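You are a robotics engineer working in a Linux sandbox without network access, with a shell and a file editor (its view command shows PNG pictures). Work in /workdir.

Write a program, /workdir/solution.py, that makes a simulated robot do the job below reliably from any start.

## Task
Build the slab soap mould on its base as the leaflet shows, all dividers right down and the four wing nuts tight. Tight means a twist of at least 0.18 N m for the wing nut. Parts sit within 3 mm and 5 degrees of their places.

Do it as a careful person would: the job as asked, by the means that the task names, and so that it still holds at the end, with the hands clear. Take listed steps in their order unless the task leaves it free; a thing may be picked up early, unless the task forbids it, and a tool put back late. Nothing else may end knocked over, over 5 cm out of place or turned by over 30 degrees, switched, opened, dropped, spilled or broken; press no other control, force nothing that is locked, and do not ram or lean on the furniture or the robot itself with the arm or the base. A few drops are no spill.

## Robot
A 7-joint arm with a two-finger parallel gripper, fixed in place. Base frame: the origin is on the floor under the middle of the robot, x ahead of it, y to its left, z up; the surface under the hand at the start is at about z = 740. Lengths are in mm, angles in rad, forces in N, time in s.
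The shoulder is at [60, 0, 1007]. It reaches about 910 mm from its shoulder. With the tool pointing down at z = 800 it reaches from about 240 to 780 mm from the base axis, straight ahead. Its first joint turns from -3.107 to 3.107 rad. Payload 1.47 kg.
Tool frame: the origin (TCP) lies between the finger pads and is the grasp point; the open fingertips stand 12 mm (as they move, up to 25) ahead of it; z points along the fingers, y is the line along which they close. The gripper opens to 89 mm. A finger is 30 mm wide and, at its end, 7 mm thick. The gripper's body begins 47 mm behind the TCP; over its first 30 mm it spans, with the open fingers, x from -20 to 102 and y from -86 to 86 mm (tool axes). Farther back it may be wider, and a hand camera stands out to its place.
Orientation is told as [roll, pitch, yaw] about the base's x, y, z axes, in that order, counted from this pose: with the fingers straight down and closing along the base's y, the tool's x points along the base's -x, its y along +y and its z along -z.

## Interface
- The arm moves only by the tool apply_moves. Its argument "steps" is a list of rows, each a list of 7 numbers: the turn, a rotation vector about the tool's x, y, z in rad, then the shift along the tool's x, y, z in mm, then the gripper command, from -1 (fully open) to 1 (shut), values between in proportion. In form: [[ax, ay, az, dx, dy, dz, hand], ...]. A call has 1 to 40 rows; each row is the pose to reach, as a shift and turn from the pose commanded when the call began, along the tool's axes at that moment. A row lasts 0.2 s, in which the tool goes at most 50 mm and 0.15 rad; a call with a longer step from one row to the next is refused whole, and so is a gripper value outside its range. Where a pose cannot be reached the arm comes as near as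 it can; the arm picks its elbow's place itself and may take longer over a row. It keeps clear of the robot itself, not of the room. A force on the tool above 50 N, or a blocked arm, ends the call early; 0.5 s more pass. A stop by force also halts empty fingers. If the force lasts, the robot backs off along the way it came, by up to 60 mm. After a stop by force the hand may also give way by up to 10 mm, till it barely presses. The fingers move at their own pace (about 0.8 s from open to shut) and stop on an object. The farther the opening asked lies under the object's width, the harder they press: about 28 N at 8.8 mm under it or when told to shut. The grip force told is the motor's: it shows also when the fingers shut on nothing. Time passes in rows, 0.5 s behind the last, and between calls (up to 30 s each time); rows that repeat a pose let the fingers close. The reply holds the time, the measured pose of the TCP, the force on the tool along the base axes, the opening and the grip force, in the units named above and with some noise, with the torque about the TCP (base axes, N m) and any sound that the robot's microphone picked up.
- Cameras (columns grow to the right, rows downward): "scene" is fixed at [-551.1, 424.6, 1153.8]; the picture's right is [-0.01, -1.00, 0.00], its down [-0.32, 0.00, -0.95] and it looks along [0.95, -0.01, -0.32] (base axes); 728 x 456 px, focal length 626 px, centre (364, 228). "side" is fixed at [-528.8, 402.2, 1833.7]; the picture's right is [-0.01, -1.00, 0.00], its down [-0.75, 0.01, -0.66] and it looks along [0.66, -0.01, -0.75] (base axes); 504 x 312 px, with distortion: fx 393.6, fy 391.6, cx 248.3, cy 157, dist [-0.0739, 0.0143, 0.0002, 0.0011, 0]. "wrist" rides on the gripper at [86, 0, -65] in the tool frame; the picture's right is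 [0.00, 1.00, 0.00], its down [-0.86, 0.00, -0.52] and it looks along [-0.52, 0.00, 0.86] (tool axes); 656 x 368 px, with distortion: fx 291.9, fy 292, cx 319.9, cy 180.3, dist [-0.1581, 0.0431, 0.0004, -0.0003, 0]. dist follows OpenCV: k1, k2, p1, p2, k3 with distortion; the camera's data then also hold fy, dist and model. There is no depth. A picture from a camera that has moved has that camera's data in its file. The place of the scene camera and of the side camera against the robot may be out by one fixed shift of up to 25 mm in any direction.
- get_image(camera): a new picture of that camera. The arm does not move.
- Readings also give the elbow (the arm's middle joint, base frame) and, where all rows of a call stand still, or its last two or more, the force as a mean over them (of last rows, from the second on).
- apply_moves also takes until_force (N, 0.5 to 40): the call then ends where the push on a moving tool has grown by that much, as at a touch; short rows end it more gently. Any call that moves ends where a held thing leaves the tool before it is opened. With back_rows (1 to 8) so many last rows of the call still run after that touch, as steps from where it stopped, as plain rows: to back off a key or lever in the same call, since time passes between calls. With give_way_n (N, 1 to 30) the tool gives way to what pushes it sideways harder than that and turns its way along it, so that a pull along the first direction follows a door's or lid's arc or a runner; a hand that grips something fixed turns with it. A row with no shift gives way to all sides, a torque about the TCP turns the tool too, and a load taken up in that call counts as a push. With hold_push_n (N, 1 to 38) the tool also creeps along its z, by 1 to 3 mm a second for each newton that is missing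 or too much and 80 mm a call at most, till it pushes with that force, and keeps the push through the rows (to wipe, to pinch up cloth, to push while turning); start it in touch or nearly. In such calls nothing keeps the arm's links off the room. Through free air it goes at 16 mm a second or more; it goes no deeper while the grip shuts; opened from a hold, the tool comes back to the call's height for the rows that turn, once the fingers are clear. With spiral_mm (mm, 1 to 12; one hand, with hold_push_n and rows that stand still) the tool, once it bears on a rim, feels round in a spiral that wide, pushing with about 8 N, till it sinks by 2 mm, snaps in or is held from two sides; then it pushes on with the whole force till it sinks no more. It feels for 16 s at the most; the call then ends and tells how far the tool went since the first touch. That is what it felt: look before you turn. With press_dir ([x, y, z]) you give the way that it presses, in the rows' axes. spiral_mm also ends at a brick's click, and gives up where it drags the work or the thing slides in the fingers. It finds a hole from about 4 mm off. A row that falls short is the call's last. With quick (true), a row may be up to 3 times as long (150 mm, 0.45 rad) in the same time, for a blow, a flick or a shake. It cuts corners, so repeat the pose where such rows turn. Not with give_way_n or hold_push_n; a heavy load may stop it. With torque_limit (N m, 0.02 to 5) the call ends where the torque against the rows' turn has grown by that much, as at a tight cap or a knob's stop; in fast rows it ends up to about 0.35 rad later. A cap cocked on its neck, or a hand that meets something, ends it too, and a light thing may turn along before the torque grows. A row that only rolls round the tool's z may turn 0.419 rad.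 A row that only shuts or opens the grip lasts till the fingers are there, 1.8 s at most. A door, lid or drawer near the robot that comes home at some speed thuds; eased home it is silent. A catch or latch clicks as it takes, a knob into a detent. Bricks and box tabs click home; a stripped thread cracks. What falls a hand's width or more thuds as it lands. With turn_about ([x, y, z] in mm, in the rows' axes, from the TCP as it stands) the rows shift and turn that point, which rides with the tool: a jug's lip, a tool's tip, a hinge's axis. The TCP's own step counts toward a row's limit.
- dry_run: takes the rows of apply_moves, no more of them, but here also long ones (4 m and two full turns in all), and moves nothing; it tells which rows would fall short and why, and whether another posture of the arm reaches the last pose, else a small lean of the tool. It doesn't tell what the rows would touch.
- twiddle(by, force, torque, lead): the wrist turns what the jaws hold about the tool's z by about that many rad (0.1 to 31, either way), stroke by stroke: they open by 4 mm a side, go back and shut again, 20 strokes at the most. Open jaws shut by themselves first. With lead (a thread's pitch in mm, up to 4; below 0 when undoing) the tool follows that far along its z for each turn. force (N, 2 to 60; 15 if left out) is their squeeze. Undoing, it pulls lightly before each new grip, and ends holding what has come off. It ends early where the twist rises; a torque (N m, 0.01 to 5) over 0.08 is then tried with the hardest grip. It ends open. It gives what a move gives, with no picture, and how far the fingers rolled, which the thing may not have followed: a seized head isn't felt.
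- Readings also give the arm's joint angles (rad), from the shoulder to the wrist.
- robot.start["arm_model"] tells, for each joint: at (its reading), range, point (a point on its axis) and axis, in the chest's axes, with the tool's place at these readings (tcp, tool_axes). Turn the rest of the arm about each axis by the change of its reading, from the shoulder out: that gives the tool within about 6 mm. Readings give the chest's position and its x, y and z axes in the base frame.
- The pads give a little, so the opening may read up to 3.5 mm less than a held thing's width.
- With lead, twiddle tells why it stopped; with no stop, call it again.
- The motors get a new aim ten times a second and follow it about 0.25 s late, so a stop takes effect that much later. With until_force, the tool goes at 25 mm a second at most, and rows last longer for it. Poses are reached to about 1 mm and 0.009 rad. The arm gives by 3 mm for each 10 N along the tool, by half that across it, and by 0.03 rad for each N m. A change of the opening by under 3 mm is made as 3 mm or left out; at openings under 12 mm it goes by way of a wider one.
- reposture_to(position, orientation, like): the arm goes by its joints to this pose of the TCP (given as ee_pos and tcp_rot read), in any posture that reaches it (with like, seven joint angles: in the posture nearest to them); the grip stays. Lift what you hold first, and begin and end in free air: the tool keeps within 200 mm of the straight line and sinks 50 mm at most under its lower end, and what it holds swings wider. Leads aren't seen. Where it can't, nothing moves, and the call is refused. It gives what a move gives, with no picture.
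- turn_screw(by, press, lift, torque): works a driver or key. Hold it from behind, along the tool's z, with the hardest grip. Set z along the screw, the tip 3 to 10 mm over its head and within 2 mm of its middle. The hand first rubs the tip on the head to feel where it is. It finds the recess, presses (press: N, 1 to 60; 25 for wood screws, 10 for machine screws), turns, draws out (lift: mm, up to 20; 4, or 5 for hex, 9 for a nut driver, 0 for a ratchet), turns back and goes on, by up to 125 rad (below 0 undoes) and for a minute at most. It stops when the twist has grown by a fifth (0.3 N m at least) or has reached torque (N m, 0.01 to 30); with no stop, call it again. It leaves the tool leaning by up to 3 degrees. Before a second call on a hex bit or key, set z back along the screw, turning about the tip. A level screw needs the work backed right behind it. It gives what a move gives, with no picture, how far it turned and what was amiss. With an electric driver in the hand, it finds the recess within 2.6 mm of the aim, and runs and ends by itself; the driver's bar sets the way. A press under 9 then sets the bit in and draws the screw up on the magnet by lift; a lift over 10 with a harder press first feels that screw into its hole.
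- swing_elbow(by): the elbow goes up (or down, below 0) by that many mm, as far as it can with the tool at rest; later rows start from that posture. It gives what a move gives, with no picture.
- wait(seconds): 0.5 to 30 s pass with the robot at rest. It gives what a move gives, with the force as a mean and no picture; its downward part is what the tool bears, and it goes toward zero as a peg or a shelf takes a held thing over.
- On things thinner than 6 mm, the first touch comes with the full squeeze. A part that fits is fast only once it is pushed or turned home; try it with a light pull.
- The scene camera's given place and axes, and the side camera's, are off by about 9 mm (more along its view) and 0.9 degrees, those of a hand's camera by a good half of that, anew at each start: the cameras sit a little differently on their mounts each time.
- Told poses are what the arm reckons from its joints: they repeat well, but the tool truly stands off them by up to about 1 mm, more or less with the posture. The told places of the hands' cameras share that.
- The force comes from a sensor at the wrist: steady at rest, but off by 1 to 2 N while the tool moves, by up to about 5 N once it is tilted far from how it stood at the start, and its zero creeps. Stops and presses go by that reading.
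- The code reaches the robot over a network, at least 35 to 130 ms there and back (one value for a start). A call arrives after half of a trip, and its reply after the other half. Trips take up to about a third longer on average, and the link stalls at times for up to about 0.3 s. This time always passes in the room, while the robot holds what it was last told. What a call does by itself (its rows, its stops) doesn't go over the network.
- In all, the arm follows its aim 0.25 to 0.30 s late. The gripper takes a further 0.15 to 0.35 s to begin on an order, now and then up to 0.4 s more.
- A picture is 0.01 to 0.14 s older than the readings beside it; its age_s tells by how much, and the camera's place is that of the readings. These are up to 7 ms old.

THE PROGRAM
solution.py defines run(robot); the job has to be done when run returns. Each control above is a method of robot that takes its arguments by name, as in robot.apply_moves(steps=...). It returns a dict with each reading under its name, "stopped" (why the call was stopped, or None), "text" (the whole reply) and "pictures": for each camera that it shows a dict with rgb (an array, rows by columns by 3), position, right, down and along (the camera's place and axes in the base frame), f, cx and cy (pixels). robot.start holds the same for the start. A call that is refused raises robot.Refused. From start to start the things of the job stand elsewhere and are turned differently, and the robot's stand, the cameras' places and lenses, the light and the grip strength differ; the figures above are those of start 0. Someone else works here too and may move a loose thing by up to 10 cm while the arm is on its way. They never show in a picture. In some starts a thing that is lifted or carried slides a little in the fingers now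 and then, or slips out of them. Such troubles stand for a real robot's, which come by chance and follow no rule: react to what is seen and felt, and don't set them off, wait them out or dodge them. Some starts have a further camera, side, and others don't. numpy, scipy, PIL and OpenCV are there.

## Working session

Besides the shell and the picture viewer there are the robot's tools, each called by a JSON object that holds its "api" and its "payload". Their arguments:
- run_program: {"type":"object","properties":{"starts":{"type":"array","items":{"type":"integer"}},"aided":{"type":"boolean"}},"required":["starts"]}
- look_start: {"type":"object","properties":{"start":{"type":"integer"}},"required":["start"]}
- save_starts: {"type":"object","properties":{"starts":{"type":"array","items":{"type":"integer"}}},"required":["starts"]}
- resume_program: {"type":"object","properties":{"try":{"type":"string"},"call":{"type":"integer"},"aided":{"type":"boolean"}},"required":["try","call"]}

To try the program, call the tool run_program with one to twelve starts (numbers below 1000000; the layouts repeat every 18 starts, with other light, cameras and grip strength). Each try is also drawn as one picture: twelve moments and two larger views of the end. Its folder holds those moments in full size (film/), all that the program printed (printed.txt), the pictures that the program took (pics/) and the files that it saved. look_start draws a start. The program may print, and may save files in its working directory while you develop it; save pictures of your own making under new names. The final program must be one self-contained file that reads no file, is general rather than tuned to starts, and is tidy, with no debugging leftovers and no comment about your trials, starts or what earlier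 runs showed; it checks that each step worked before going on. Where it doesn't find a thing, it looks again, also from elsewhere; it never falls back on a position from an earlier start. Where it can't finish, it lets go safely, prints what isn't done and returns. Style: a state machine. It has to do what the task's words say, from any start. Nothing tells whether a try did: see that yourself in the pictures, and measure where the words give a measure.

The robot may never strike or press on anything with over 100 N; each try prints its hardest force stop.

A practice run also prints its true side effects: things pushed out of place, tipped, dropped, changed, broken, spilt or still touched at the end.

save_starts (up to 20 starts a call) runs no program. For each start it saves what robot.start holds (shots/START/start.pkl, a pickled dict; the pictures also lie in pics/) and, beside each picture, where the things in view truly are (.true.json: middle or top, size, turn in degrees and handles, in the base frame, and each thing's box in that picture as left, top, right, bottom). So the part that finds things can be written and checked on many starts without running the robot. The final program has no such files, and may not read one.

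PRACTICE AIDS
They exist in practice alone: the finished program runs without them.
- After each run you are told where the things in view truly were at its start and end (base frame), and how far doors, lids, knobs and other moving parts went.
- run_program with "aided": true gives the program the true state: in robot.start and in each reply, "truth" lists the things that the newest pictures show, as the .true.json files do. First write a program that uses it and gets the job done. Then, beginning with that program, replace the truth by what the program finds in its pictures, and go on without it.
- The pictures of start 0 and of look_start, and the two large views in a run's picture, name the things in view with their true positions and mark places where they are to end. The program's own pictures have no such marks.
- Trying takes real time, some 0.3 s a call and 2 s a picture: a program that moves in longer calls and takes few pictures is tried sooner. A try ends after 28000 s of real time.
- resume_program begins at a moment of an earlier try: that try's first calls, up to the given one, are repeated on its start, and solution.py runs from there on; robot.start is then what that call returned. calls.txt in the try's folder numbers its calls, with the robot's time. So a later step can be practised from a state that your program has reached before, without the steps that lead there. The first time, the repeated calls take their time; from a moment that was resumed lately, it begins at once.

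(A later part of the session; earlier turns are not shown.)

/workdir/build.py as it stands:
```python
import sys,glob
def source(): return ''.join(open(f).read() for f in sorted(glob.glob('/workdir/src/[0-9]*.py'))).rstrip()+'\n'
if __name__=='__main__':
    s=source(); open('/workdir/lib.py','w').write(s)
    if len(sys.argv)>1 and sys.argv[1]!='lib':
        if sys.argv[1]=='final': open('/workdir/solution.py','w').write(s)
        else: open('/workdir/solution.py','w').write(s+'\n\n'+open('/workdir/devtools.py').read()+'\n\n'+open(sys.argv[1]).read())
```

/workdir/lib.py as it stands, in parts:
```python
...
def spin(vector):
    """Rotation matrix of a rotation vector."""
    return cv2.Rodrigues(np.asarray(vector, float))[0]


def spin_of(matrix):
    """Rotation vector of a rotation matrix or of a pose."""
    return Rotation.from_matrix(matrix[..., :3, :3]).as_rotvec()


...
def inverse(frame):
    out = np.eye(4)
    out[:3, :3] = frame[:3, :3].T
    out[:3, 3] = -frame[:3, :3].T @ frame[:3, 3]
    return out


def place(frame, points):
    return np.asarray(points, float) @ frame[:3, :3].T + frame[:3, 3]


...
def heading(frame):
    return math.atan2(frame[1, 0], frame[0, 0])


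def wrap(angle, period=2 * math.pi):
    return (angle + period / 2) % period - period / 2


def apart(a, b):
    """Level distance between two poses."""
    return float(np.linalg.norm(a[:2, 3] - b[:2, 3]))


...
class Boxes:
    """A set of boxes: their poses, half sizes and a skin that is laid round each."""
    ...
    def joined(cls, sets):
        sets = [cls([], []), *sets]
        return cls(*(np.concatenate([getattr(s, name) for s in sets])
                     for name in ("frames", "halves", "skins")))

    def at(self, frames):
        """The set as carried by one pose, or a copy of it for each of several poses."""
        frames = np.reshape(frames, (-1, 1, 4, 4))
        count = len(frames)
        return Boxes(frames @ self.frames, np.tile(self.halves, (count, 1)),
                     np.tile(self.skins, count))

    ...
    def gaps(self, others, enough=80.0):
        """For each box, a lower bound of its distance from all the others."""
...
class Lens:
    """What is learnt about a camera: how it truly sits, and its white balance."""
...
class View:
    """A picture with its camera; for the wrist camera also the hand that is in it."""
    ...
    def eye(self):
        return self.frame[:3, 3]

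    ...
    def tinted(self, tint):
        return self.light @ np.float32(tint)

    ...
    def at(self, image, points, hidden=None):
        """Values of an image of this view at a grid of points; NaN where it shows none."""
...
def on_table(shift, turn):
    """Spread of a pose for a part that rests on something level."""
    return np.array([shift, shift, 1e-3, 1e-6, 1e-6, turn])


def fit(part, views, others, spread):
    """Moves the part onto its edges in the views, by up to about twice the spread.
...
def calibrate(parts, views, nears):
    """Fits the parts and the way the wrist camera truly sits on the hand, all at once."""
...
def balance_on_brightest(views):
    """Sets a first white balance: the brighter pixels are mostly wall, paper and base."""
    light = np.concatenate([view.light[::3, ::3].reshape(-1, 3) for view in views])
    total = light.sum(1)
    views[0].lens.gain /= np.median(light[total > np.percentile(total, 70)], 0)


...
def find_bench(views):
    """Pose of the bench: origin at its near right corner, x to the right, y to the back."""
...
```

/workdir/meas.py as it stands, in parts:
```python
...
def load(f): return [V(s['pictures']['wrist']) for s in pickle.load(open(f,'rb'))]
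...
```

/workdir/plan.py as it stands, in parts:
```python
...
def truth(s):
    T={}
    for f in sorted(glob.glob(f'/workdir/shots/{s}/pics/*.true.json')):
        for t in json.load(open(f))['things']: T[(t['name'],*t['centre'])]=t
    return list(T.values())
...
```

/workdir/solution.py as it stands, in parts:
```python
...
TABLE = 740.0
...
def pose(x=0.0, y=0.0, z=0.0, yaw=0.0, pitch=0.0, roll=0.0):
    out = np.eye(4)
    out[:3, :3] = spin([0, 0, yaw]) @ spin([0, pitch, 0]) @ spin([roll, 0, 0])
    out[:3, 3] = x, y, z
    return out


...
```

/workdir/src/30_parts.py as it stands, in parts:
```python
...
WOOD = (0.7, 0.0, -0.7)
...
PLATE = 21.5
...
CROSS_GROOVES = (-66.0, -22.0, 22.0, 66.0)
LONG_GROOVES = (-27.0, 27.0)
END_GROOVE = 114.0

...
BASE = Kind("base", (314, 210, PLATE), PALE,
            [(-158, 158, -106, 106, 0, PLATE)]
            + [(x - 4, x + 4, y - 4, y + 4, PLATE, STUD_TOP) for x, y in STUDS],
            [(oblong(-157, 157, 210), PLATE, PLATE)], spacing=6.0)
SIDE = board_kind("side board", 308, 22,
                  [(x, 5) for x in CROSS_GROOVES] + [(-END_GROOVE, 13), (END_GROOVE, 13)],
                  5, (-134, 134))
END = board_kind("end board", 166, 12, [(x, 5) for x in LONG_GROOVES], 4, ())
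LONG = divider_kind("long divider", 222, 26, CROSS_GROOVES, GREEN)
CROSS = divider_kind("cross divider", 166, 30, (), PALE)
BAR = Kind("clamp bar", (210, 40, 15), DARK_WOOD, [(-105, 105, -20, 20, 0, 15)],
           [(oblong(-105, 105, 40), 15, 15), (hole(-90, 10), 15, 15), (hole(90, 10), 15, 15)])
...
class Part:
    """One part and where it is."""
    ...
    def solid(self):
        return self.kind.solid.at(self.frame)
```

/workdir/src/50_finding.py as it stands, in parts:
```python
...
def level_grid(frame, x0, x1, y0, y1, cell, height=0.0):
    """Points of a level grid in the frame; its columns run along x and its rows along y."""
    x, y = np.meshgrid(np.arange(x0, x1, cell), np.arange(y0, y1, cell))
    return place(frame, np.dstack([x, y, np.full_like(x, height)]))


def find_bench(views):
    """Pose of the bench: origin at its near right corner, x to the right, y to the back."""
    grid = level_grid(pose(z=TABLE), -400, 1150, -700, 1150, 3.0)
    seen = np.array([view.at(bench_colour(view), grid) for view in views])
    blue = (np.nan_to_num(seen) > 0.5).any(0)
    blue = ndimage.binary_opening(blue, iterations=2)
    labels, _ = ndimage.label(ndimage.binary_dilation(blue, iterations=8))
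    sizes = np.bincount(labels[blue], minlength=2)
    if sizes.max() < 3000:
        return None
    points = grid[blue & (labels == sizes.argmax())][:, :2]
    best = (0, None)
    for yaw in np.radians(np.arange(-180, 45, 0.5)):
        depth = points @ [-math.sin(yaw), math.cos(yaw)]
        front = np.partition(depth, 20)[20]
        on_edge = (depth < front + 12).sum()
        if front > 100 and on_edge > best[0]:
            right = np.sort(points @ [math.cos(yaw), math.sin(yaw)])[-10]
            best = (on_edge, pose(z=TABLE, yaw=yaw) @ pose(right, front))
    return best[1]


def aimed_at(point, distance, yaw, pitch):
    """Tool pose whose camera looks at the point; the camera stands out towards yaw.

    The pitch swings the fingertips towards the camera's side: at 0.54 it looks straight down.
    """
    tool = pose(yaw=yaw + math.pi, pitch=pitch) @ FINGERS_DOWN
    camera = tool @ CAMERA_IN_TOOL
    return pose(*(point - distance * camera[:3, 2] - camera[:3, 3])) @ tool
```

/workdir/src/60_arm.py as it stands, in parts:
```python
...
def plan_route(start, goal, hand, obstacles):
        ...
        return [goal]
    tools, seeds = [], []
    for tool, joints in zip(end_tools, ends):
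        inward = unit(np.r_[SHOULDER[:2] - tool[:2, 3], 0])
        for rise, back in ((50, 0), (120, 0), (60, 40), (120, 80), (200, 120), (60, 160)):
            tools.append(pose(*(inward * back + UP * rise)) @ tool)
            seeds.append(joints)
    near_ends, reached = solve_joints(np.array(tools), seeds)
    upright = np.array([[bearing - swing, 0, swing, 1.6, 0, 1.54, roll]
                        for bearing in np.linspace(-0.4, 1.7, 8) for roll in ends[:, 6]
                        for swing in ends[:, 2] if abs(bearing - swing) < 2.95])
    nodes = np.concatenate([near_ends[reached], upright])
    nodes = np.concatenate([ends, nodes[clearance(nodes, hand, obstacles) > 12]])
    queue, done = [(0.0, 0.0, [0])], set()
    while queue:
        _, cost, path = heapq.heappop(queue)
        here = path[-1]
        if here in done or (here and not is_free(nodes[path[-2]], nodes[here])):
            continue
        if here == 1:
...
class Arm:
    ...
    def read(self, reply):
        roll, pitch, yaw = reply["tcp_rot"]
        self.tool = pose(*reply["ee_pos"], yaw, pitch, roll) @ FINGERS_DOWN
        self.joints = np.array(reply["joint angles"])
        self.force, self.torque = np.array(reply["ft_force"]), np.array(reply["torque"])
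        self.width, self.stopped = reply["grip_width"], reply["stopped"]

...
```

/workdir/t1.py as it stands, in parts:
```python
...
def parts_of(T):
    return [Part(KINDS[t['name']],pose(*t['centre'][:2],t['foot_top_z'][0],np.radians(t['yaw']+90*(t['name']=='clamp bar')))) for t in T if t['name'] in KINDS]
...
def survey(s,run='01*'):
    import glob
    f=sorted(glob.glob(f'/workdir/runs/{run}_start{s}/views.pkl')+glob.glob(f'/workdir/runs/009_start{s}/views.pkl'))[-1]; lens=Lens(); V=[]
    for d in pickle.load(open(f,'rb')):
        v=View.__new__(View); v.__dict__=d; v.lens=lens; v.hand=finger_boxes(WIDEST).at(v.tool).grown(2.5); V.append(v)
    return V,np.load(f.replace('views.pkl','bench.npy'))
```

View /workdir/v/m.jpg

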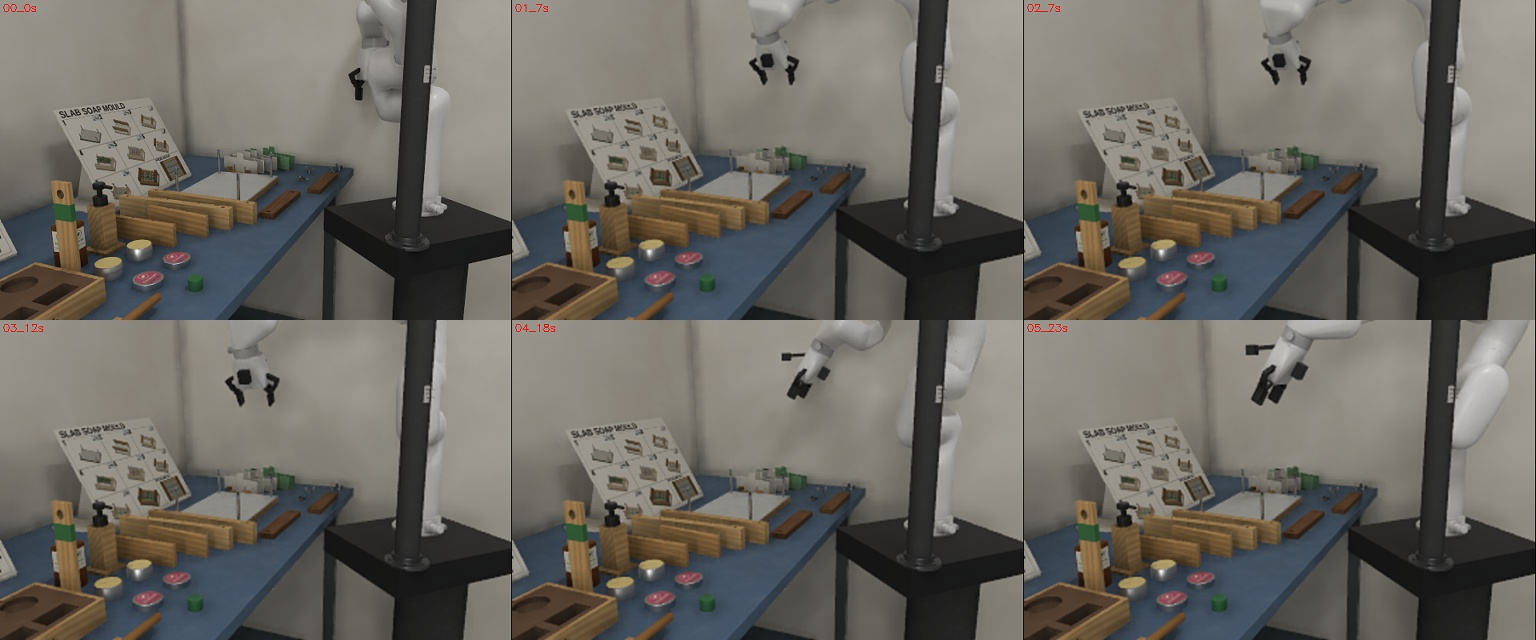

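```bash
cd /workdir; cat > t3.py <<'E'
from t1 import *
for s in range(18):
    V,b=survey(s)
    if not V: continue
    balance_on_brightest(V); P=parts_of(truth(s)); base=P[0]
    calibrate([base],V,(8,5,3,2,1.2))
    b2=find_bench(V); ib=inverse(b2); st=pickle.load(open(f'shots/{s}/start.pkl','rb'))
    S=[View(st['pictures']['side'],Lens())]; balance_on_brightest(S); b3=find_bench(S)
    W=[View(st['pictures']['wrist'],Lens())]; W[0].lens.gain=V[0].lens.gain; b4=find_bench(W)
    f=lambda b:None if b is None else ((ib@b)[:2,3].round(),round(np.degrees(heading(ib@b))))
    print(s,round(np.degrees(heading(b2)),1),ib[:2,3].round(),'scene',f(b),'side',f(b3),'wrist',f(b4),'tcp',place(ib,st['ee_pos'])[:2].round(),'base',(ib@base.frame)[:2,3].round(),V[0].lens.mount[:3,3].round(1),np.degrees(spin_of(V[0].lens.mount)).round(2),V[0].lens.gain.round(2))
E
python3 t3.py
```

```text
0 -45.0 [-386. -283.] scene (array([ 81., -11.]), 0) side (array([  6., -21.]), 2) wrist (array([-77., -82.]), -42) tcp [-150.  115.] base [-448.  289.] [ 0.9 -3.8 14.7] [-0.57  0.44 -0.09] [1.04 1.15 1.29]
1 -45.0 [-435. -283.] scene (array([-59., -19.]), 0) side (array([-10.,   1.]), 0) wrist (array([-108.,  322.]), -16) tcp [-75.   8.] base [-436.  259.] [0.4 3.  0.4] [-0.46 -0.32 -0.15] [0.87 0.96 1.12]
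2 -45.0 [-484. -285.] scene (array([96., 18.]), 1) side (array([-17., -21.]), 0) wrist (array([-2.,  0.]), 0) tcp [-662.   97.] base [-460.  241.] [-2.   1.9  0.9] [ 0.2   0.35 -0.3 ] [1.05 1.08 1.23]
3 -45.0 [-435. -283.] scene (array([ 13., -30.]), -1) side (array([-35., -31.]), -1) wrist (array([-18.,  13.]), 1) tcp [-619.   45.] base [-448.  287.] [ 0.1 -2.6 -2.9] [-0.13 -0.49 -0.01] [0.85 0.87 0.94]
5 -90.0 [-382. -233.] scene (array([-19., -54.]), -1) side (array([ 8., -1.]), 0) wrist (array([ 16., 108.]), 1) tcp [-268.  216.] base [-439.  250.] [ 4.2 -1.3 10.7] [-0.07 -0.28 -0.43] [0.98 1.08 1.27]
6 -45.0 [-435. -383.] scene (array([-15., -25.]), 0) side (array([-9., 18.]), 1) wrist (array([7., 2.]), 0) tcp [-354.  145.] base [-462.  289.] [-1.  -6.1  4.6] [-0.51  0.26  0.53] [1.12 1.22 1.43]
7 -45.0 [-333. -336.] scene (array([-11.,  -9.]), 5) side (array([ -96., -296.]), -18) wrist (array([-9.,  7.]), 2) tcp [-573.   74.] base [-448.  290.] [-4.2  3.1 -4. ] [0.11 0.08 0.06] [1.04 1.17 1.4 ]
8 -45.0 [-335. -385.] scene (array([ 13., -42.]), 0) side (array([-11., -33.]), -1) wrist (array([-3.,  5.]), 1) tcp [-579.    6.] base [-436.  229.] [-1.5 -1.7 -2.8] [-0.09  0.2   0.51] [0.96 1.08 1.25]
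9 -45.0 [-435. -285.] scene (array([133.,  15.]), 1) side (array([ 2., 11.]), 1) wrist (array([ 14., -11.]), 0) tcp [-92. -67.] base [-442.  281.] [8.6 0.3 4.4] [ 0.22 -0.01 -0.26] [0.71 0.76 0.87]
10 -90.0 [-283. -284.] scene (array([9., 0.]), 0) side (array([-15., -17.]), -1) wrist (array([ 3., 55.]), -1) tcp [-336.  169.] base [-441.  285.] [2.6 5.5 4.7] [-0.43  0.56 -0.17] [0.81 0.92 1.08]
11 -45.0 [-384. -334.] scene (array([-25.,  -6.]), 0) side (array([-28., -35.]), -1) wrist (array([ 6., -3.]), 1) tcp [-105.  -59.] base [-453.  287.] [ 0.1 -3.9  1.6] [-0.25  0.01 -0.  ] [0.88 1.09 1.29]
12 -45.0 [-435. -385.] scene (array([-13.,   3.]), 5) side (array([ -29., -153.]), -8) wrist (array([16., -2.]), 0) tcp [-329.   65.] base [-447.  268.] [5.3 0.9 1.8] [ 0.41  0.23 -0.28] [0.85 1.03 1.36]
13 -45.0 [-333. -385.] scene (array([-23.,  13.]), 1) side (array([-11.,  -4.]), 1) wrist (array([9., 4.]), 0) tcp [-126.  -45.] base [-450.  292.] [ 5.1 -4.8  1.4] [ 0.46 -0.73 -0.28] [1.07 1.18 1.38]
14 -45.0 [-382. -334.] scene (array([-54., -10.]), 1) side (array([-21., -22.]), 0) wrist (array([-110.,  -79.]), -46) tcp [-220.  175.] base [-455.  290.] [ 1.8 -0.2 -7.3] [-0.22 -0.46 -0.09] [0.76 0.87 1.  ]
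15 -45.0 [-435. -283.] scene (array([71., 23.]), 0) side (array([-15.,  24.]), 0) wrist (array([16., 10.]), 1) tcp [-489.  148.] base [-445.  299.] [ 2.8 -8.6  4.8] [ 0.05 -0.17  0.33] [1.22 1.29 1.56]
16 -45.0 [-333. -383.] scene (array([-62.,   8.]), 4) side (array([29., 66.]), 27) wrist (array([-243., -322.]), -36) tcp [-593.   33.] base [-444.  280.] [-3.5  0.1  0.3] [-0.26  0.51 -0.49] [0.93 1.   1.09]
17 -45.0 [-384. -334.] scene (array([-44., -21.]), 4) side (array([ -6., -22.]), 0) wrist (array([7., 5.]), 0) tcp [-528.   52.] base [-456.  267.] [-2.7 -1.9  9.2] [ 0.19  0.12 -0.21] [1.07 1.15 1.32]
```

```bash
cd /workdir; python3 - <<'E'
s=open('src/60_arm.py').read()
s=s.replace('''    upright = np.array([[bearing - swing, 0, swing, 1.6, 0, 1.54, roll]
                        for bearing in np.linspace(-0.4, 1.7, 8) for roll in ends[:, 6]
                        for swing in ends[:, 2] if abs(bearing - swing) < 2.95])
''','''    upright = np.array([[first, 0, bearing - first, 1.6, 0, 1.54, roll]
                        for bearing in np.linspace(-0.4, 1.7, 8) for roll in ends[:, 6]
                        for first in (start[0], bearing) if abs(bearing - first) < 2.9])
''')
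open('src/60_arm.py','w').write(s)
s=open('src/50_finding.py').read()
a=s.index("    best = (0, None)"); b=s.index("def aimed_at")
s=s[:a]+'''    best = (0, None)
    for yaw in np.radians(np.arange(-180, 45, 0.5)):
        depth = points @ [-math.sin(yaw), math.cos(yaw)]
        before = np.cumsum(np.bincount(np.int32(np.maximum(depth, 0) / 2), minlength=350))
        sharpness = before[56:350] - 1.3 * before[50:344]
        if sharpness.max() > best[0]:
            right = np.sort(points @ [math.cos(yaw), math.sin(yaw)])[-10]
            front = 2 * (51 + sharpness.argmax())
            best = (sharpness.max(), pose(z=TABLE, yaw=yaw) @ pose(right, front))
    return best[1]


'''+s[b:]
open('src/50_finding.py','w').write(s)
E
python3 build.py lib; python3 t3.py | cut -c1-170
```

```text
0 -45.0 [-386. -284.] scene (array([ 81., -12.]), 0) side (array([-19., -28.]), 0) wrist (array([-73., -80.]), -42) tcp [-150.  114.] base [-448.  288.] [ 0.9 -3.8 14.7] 
1 -45.0 [-435. -284.] scene (array([-59., -20.]), 0) side (array([-11.,   2.]), 0) wrist (array([-100.,  342.]), -14) tcp [-75.   6.] base [-436.  258.] [0.4 3.  0.4] [-0
2 -45.0 [-484. -286.] scene (array([96., 17.]), 1) side (array([-17., -16.]), 0) wrist (array([-2., -2.]), 0) tcp [-662.   96.] base [-460.  240.] [-2.   1.9  0.9] [ 0.2 
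3 -45.0 [-435. -284.] scene (array([ 13., -31.]), -1) side (array([-28., -10.]), 0) wrist (array([-19.,  10.]), 0) tcp [-619.   44.] base [-448.  286.] [ 0.1 -2.6 -2.9] [
5 -90.0 [-382. -236.] scene (array([-19., -57.]), -1) side (array([ 8., -1.]), 0) wrist (array([ 29., 126.]), 2) tcp [-268.  213.] base [-439.  247.] [ 4.2 -1.3 10.7] [-0
6 -45.0 [-435. -384.] scene (array([-15., -27.]), 0) side (array([-14.,  18.]), 0) wrist (array([6., 0.]), 0) tcp [-354.  144.] base [-462.  288.] [-1.  -6.1  4.6] [-0.51
7 -45.0 [-333. -340.] scene (array([-11., -13.]), 5) side (array([  8., -18.]), 0) wrist (array([-11.,   2.]), 0) tcp [-573.   70.] base [-448.  286.] [-4.2  3.1 -4. ] [0
8 -45.0 [-335. -384.] scene (array([ 13., -42.]), 0) side (array([ -6., -26.]), 0) wrist (array([-4.,  4.]), 0) tcp [-579.    6.] base [-436.  229.] [-1.5 -1.7 -2.8] [-0.
9 -45.0 [-435. -286.] scene (array([133.,  14.]), 1) side (array([ 1., 10.]), 0) wrist (array([  8., -12.]), 0) tcp [-92. -68.] base [-442.  280.] [8.6 0.3 4.4] [ 0.22 -0
10 -90.0 [-283. -286.] scene (array([ 9., -2.]), 0) side (array([-15., -10.]), 0) wrist (array([ 2., 61.]), -4) tcp [-336.  167.] base [-441.  283.] [2.6 5.5 4.7] [-0.43 
11 -45.0 [-384. -340.] scene (array([-25., -13.]), 0) side (array([-28., -28.]), 0) wrist (array([ 3., -9.]), 0) tcp [-105.  -66.] base [-453.  280.] [ 0.1 -3.9  1.6] [-0
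12 -45.0 [-435. -386.] scene (array([-13.,   2.]), 5) side (array([8., 4.]), 0) wrist (array([11., -4.]), 0) tcp [-329.   64.] base [-447.  267.] [5.3 0.9 1.8] [ 0.41  0.
13 -45.0 [-333. -386.] scene (array([-23.,  12.]), 1) side (array([-11.,  -0.]), 1) wrist (array([6., 2.]), 0) tcp [-126.  -47.] base [-450.  291.] [ 5.1 -4.8  1.4] [ 0.4
14 -45.0 [-382. -340.] scene (array([-54., -17.]), 1) side (array([-25., -26.]), 0) wrist (array([-104.,  -83.]), -45) tcp [-220.  169.] base [-455.  284.] [ 1.8 -0.2 -7.
15 -45.0 [-435. -286.] scene (array([71., 20.]), 0) side (array([-15.,  22.]), 0) wrist (array([15.,  4.]), 0) tcp [-489.  144.] base [-445.  296.] [ 2.8 -8.6  4.8] [ 0.0
16 -45.0 [-333. -384.] scene (array([-62.,   6.]), 4) side (array([-6., 35.]), 1) wrist (array([-6., -2.]), 0) tcp [-593.   32.] base [-444.  279.] [-3.5  0.1  0.3] [-0.2
17 -45.0 [-384. -340.] scene (array([-44., -28.]), 4) side (array([ -6., -21.]), 0) wrist (array([6., 0.]), 0) tcp [-528.   46.] base [-456.  260.] [-2.7 -1.9  9.2] [ 0.1
```

```bash
cd /workdir; cat >> src/50_finding.py <<'E'
def top_view(views, tint, grid):
    """The views' mean at a level grid, where steep and near views count most; NaN if unseen."""
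    total, weights = 0.0, 1e-12
    for view in views:
        value = view.at(view.tinted(tint), grid)
        way = view.eye - grid
        weight = np.isfinite(value) * (300 * way[..., 2] / (way ** 2).sum(-1)) ** 6
        total, weights = total + np.nan_to_num(value) * weight, weights + weight
    return np.float32(np.where(weights > 1e-6, total / weights, np.nan))


def oblongs(image, length, width, band, count):
    """The likeliest places of a bright oblong in an image: (column, row, angle), best first."""
    side = int(np.hypot(*image.shape))
    middle = np.array(image.shape[::-1]) / 2
    image = np.nan_to_num(image, nan=np.nanmedian(image))
    found = []
    for angle in np.arange(-math.pi / 2, math.pi / 2, min(0.04, 3.5 / length)):
        turn = spin([0, 0, angle])[:2, :2]
        back = np.c_[turn, middle - turn @ [side / 2, side / 2]]
        turned = cv2.warpAffine(image, back, (side, side), borderMode=cv2.BORDER_REPLICATE,
                                flags=cv2.INTER_LINEAR | cv2.WARP_INVERSE_MAP)
        along = cv2.blur(turned, (int(length / 3) | 1, 1))
        across = cv2.blur(turned, (1, int(width * 0.8) | 1))
        along = np.tanh(4 * (np.roll(along, -band, 0) - np.roll(along, band, 0)))
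        across = np.tanh(4 * (np.roll(across, -band - 1, 1) - np.roll(across, band + 1, 1)))
        steps = [-sign * np.roll(along, (-sign * round(width / 2), round(k * length / 3)), (0, 1))
                 for sign in (-1, 1) for k in (-1, 0, 1)]
        steps += [-sign * np.roll(across, -sign * round(length / 2), 1) for sign in (-1, 1)]
        score = np.minimum.reduce(steps) + sum(steps) / 8
        for _ in range(count):
            _, best, _, (x, y) = cv2.minMaxLoc(score)
            found.append((best, *(back @ [x, y, 1]), angle))
            cv2.circle(score, (x, y), int(width / 2 + 8), -9.0, -1)
    picked = []
    for _, x, y, angle in sorted(found, reverse=True):
        if len(picked) < count and all(math.hypot(x - a, y - b) > width / 2 + 8
                                       for a, b, _ in picked):
            picked.append((x, y, angle))
    return picked


def face_grooves(part, views):
    """Turns a board's pose round if the pictures show its grooves on the other side."""
    grooves = CROSS_GROOVES + (-END_GROOVE, END_GROOVE) if part.kind is SIDE else LONG_GROOVES
    inset = part.kind.size[1] / 2 - 2
    spots = place(part.frame, [[(x, y, 50) for x in grooves] for y in (inset, -inset)])
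    grooved, plain = top_view(views, WOOD, spots)
    if np.nansum(grooved - plain) > 0:
        part.frame = part.frame @ pose(yaw=math.pi)


def find_parts(kind, count, views, area, known):
    """Looks for parts of a kind in an area, given as (pose, x0, x1, y0, y1)."""
    frame, x0, x1, y0, y1 = area
    length, width, height = kind.size
    divider = kind in (LONG, CROSS)
    foot = RACK_FLOOR if divider else 0.0
    cell = 4.0 if kind is BASE else 1.0 if divider else 2.0
    grid = level_grid(frame, x0, x1, y0, y1, cell, foot + (46 if divider else height))
    image = top_view(views, kind.tint, grid)
    if not np.isfinite(image).any():
        return []
    others = Boxes.joined(part.solid for part in known)
    rated = []
    for column, row, angle in oblongs(image, length / cell, width / cell, 2, count + 4):
        part = Part(kind, frame @ pose(x0 + column * cell, y0 + row * cell, foot, angle))
        if kind in (SIDE, END):
            face_grooves(part, views)
        share, _ = fit(part, views, others, on_table(1.5 * cell, 0.015))
        rated.append((share, part))
    parts = []
    for share, part in sorted(rated, key=lambda pair: -pair[0]):
        taken = Boxes.joined(p.solid for p in [*known, *parts])
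        print(kind.name, round(share, 2), part.frame[:2, 3], part.solid.gaps(taken).min().round())
        if share > 0.55 and len(parts) < count and part.solid.gaps(taken).min() > -1.5:
            parts.append(part)
    return parts


E
sed -i 's/^END_GROOVE = 114.0/END_GROOVE = 114.0\nRACK_FLOOR = 6.0/' src/30_parts.py; python3 build.py lib; cat > t4.py <<'E'
from t1 import *
import sys
for s in map(int,sys.argv[1:]):
    V,b=survey(s)
    if not V: continue
    balance_on_brightest(V); T=parts_of(truth(s)); t=time.time()
    b=find_bench(V); area=(b,-1100,0,0,560)
    P=find_parts(BASE,1,V,area,[]); print('cal',calibrate(P,V,(8,5,3,2,1.2)),time.time()-t)
    g=level_grid(P[0].frame,-110,110,-70,70,10,PLATE); V[0].lens.gain/=[np.nanmedian(top_view(V,c,g)) for c in np.eye(3)]
    for k,n in((SIDE,2),(END,2),(BAR,2),(LONG,2),(CROSS,4)):
        P+=find_parts(k,n,V,area if k not in(LONG,CROSS) else (b,-400,0,100,520),P); print(time.time()-t)
    out=[]
    for q in T:
        c=[p for p in P if p.kind is q.kind]
        if not c: out.append('MISSING '+q.kind.name); continue
        p=min(c,key=lambda p:apart(p.frame,q.frame)); d=inverse(q.frame)@p.frame; a=np.degrees(wrap(heading(d),np.pi*(2 if q.kind in(SIDE,END) else 1)))
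        if apart(p.frame,q.frame)>1.8 or abs(a)>1.2: out.append(f'{q.kind.name} {d[:2,3].round(1)} {a:.1f}')
    print('RESULT',s,out,round(time.time()-t))
E
python3 t4.py 12
```

```text
base 0.38 [446.612 472.482] 80.0
base 0.35 [ 244.518 1174.009] 80.0
base 0.2 [ 43.236 955.24 ] 80.0
base 0.18 [760.497 803.417] 80.0
base 0.05 [ 496.475 -139.535] 80.0Traceback (most recent call last):
  File "/workdir/t4.py", line 8, in <module>
    P=find_parts(BASE,1,V,area,[]); print('cal',calibrate(P,V,(8,5,3,2,1.2)),time.time()-t)
                                                ~~~~~~~~~^^^^^^^^^^^^^^^^^^^
  File "/workdir/lib.py", line 535, in calibrate
    design, wanted = np.concatenate(rows), np.concatenate(wanted)
                     ~~~~~~~~~~~~~~^^^^^^
ValueError: need at least one array to concatenate
```

```bash
cd /workdir; ls; wc -l src/*.py
```

```text
__pycache__
build.py
dev.py
devtools.py
lib.py
m1.py
m2.py
m3.py
m4.py
m5.py
m6.py
meas.py
mont.py
pics
plan.py
q1.py
reach.py
runs
sheet.py
shots
showp.py
solution.py
src
start0
t1.py
t2.py
t3.py
t4.py
v
x1.npy
x_survey.py
   23 src/00_head.py
  118 src/10_geometry.py
  103 src/20_kinematics.py
   96 src/30_parts.py
  206 src/40_camera.py
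  138 src/50_finding.py
  137 src/60_arm.py
  821 total
```

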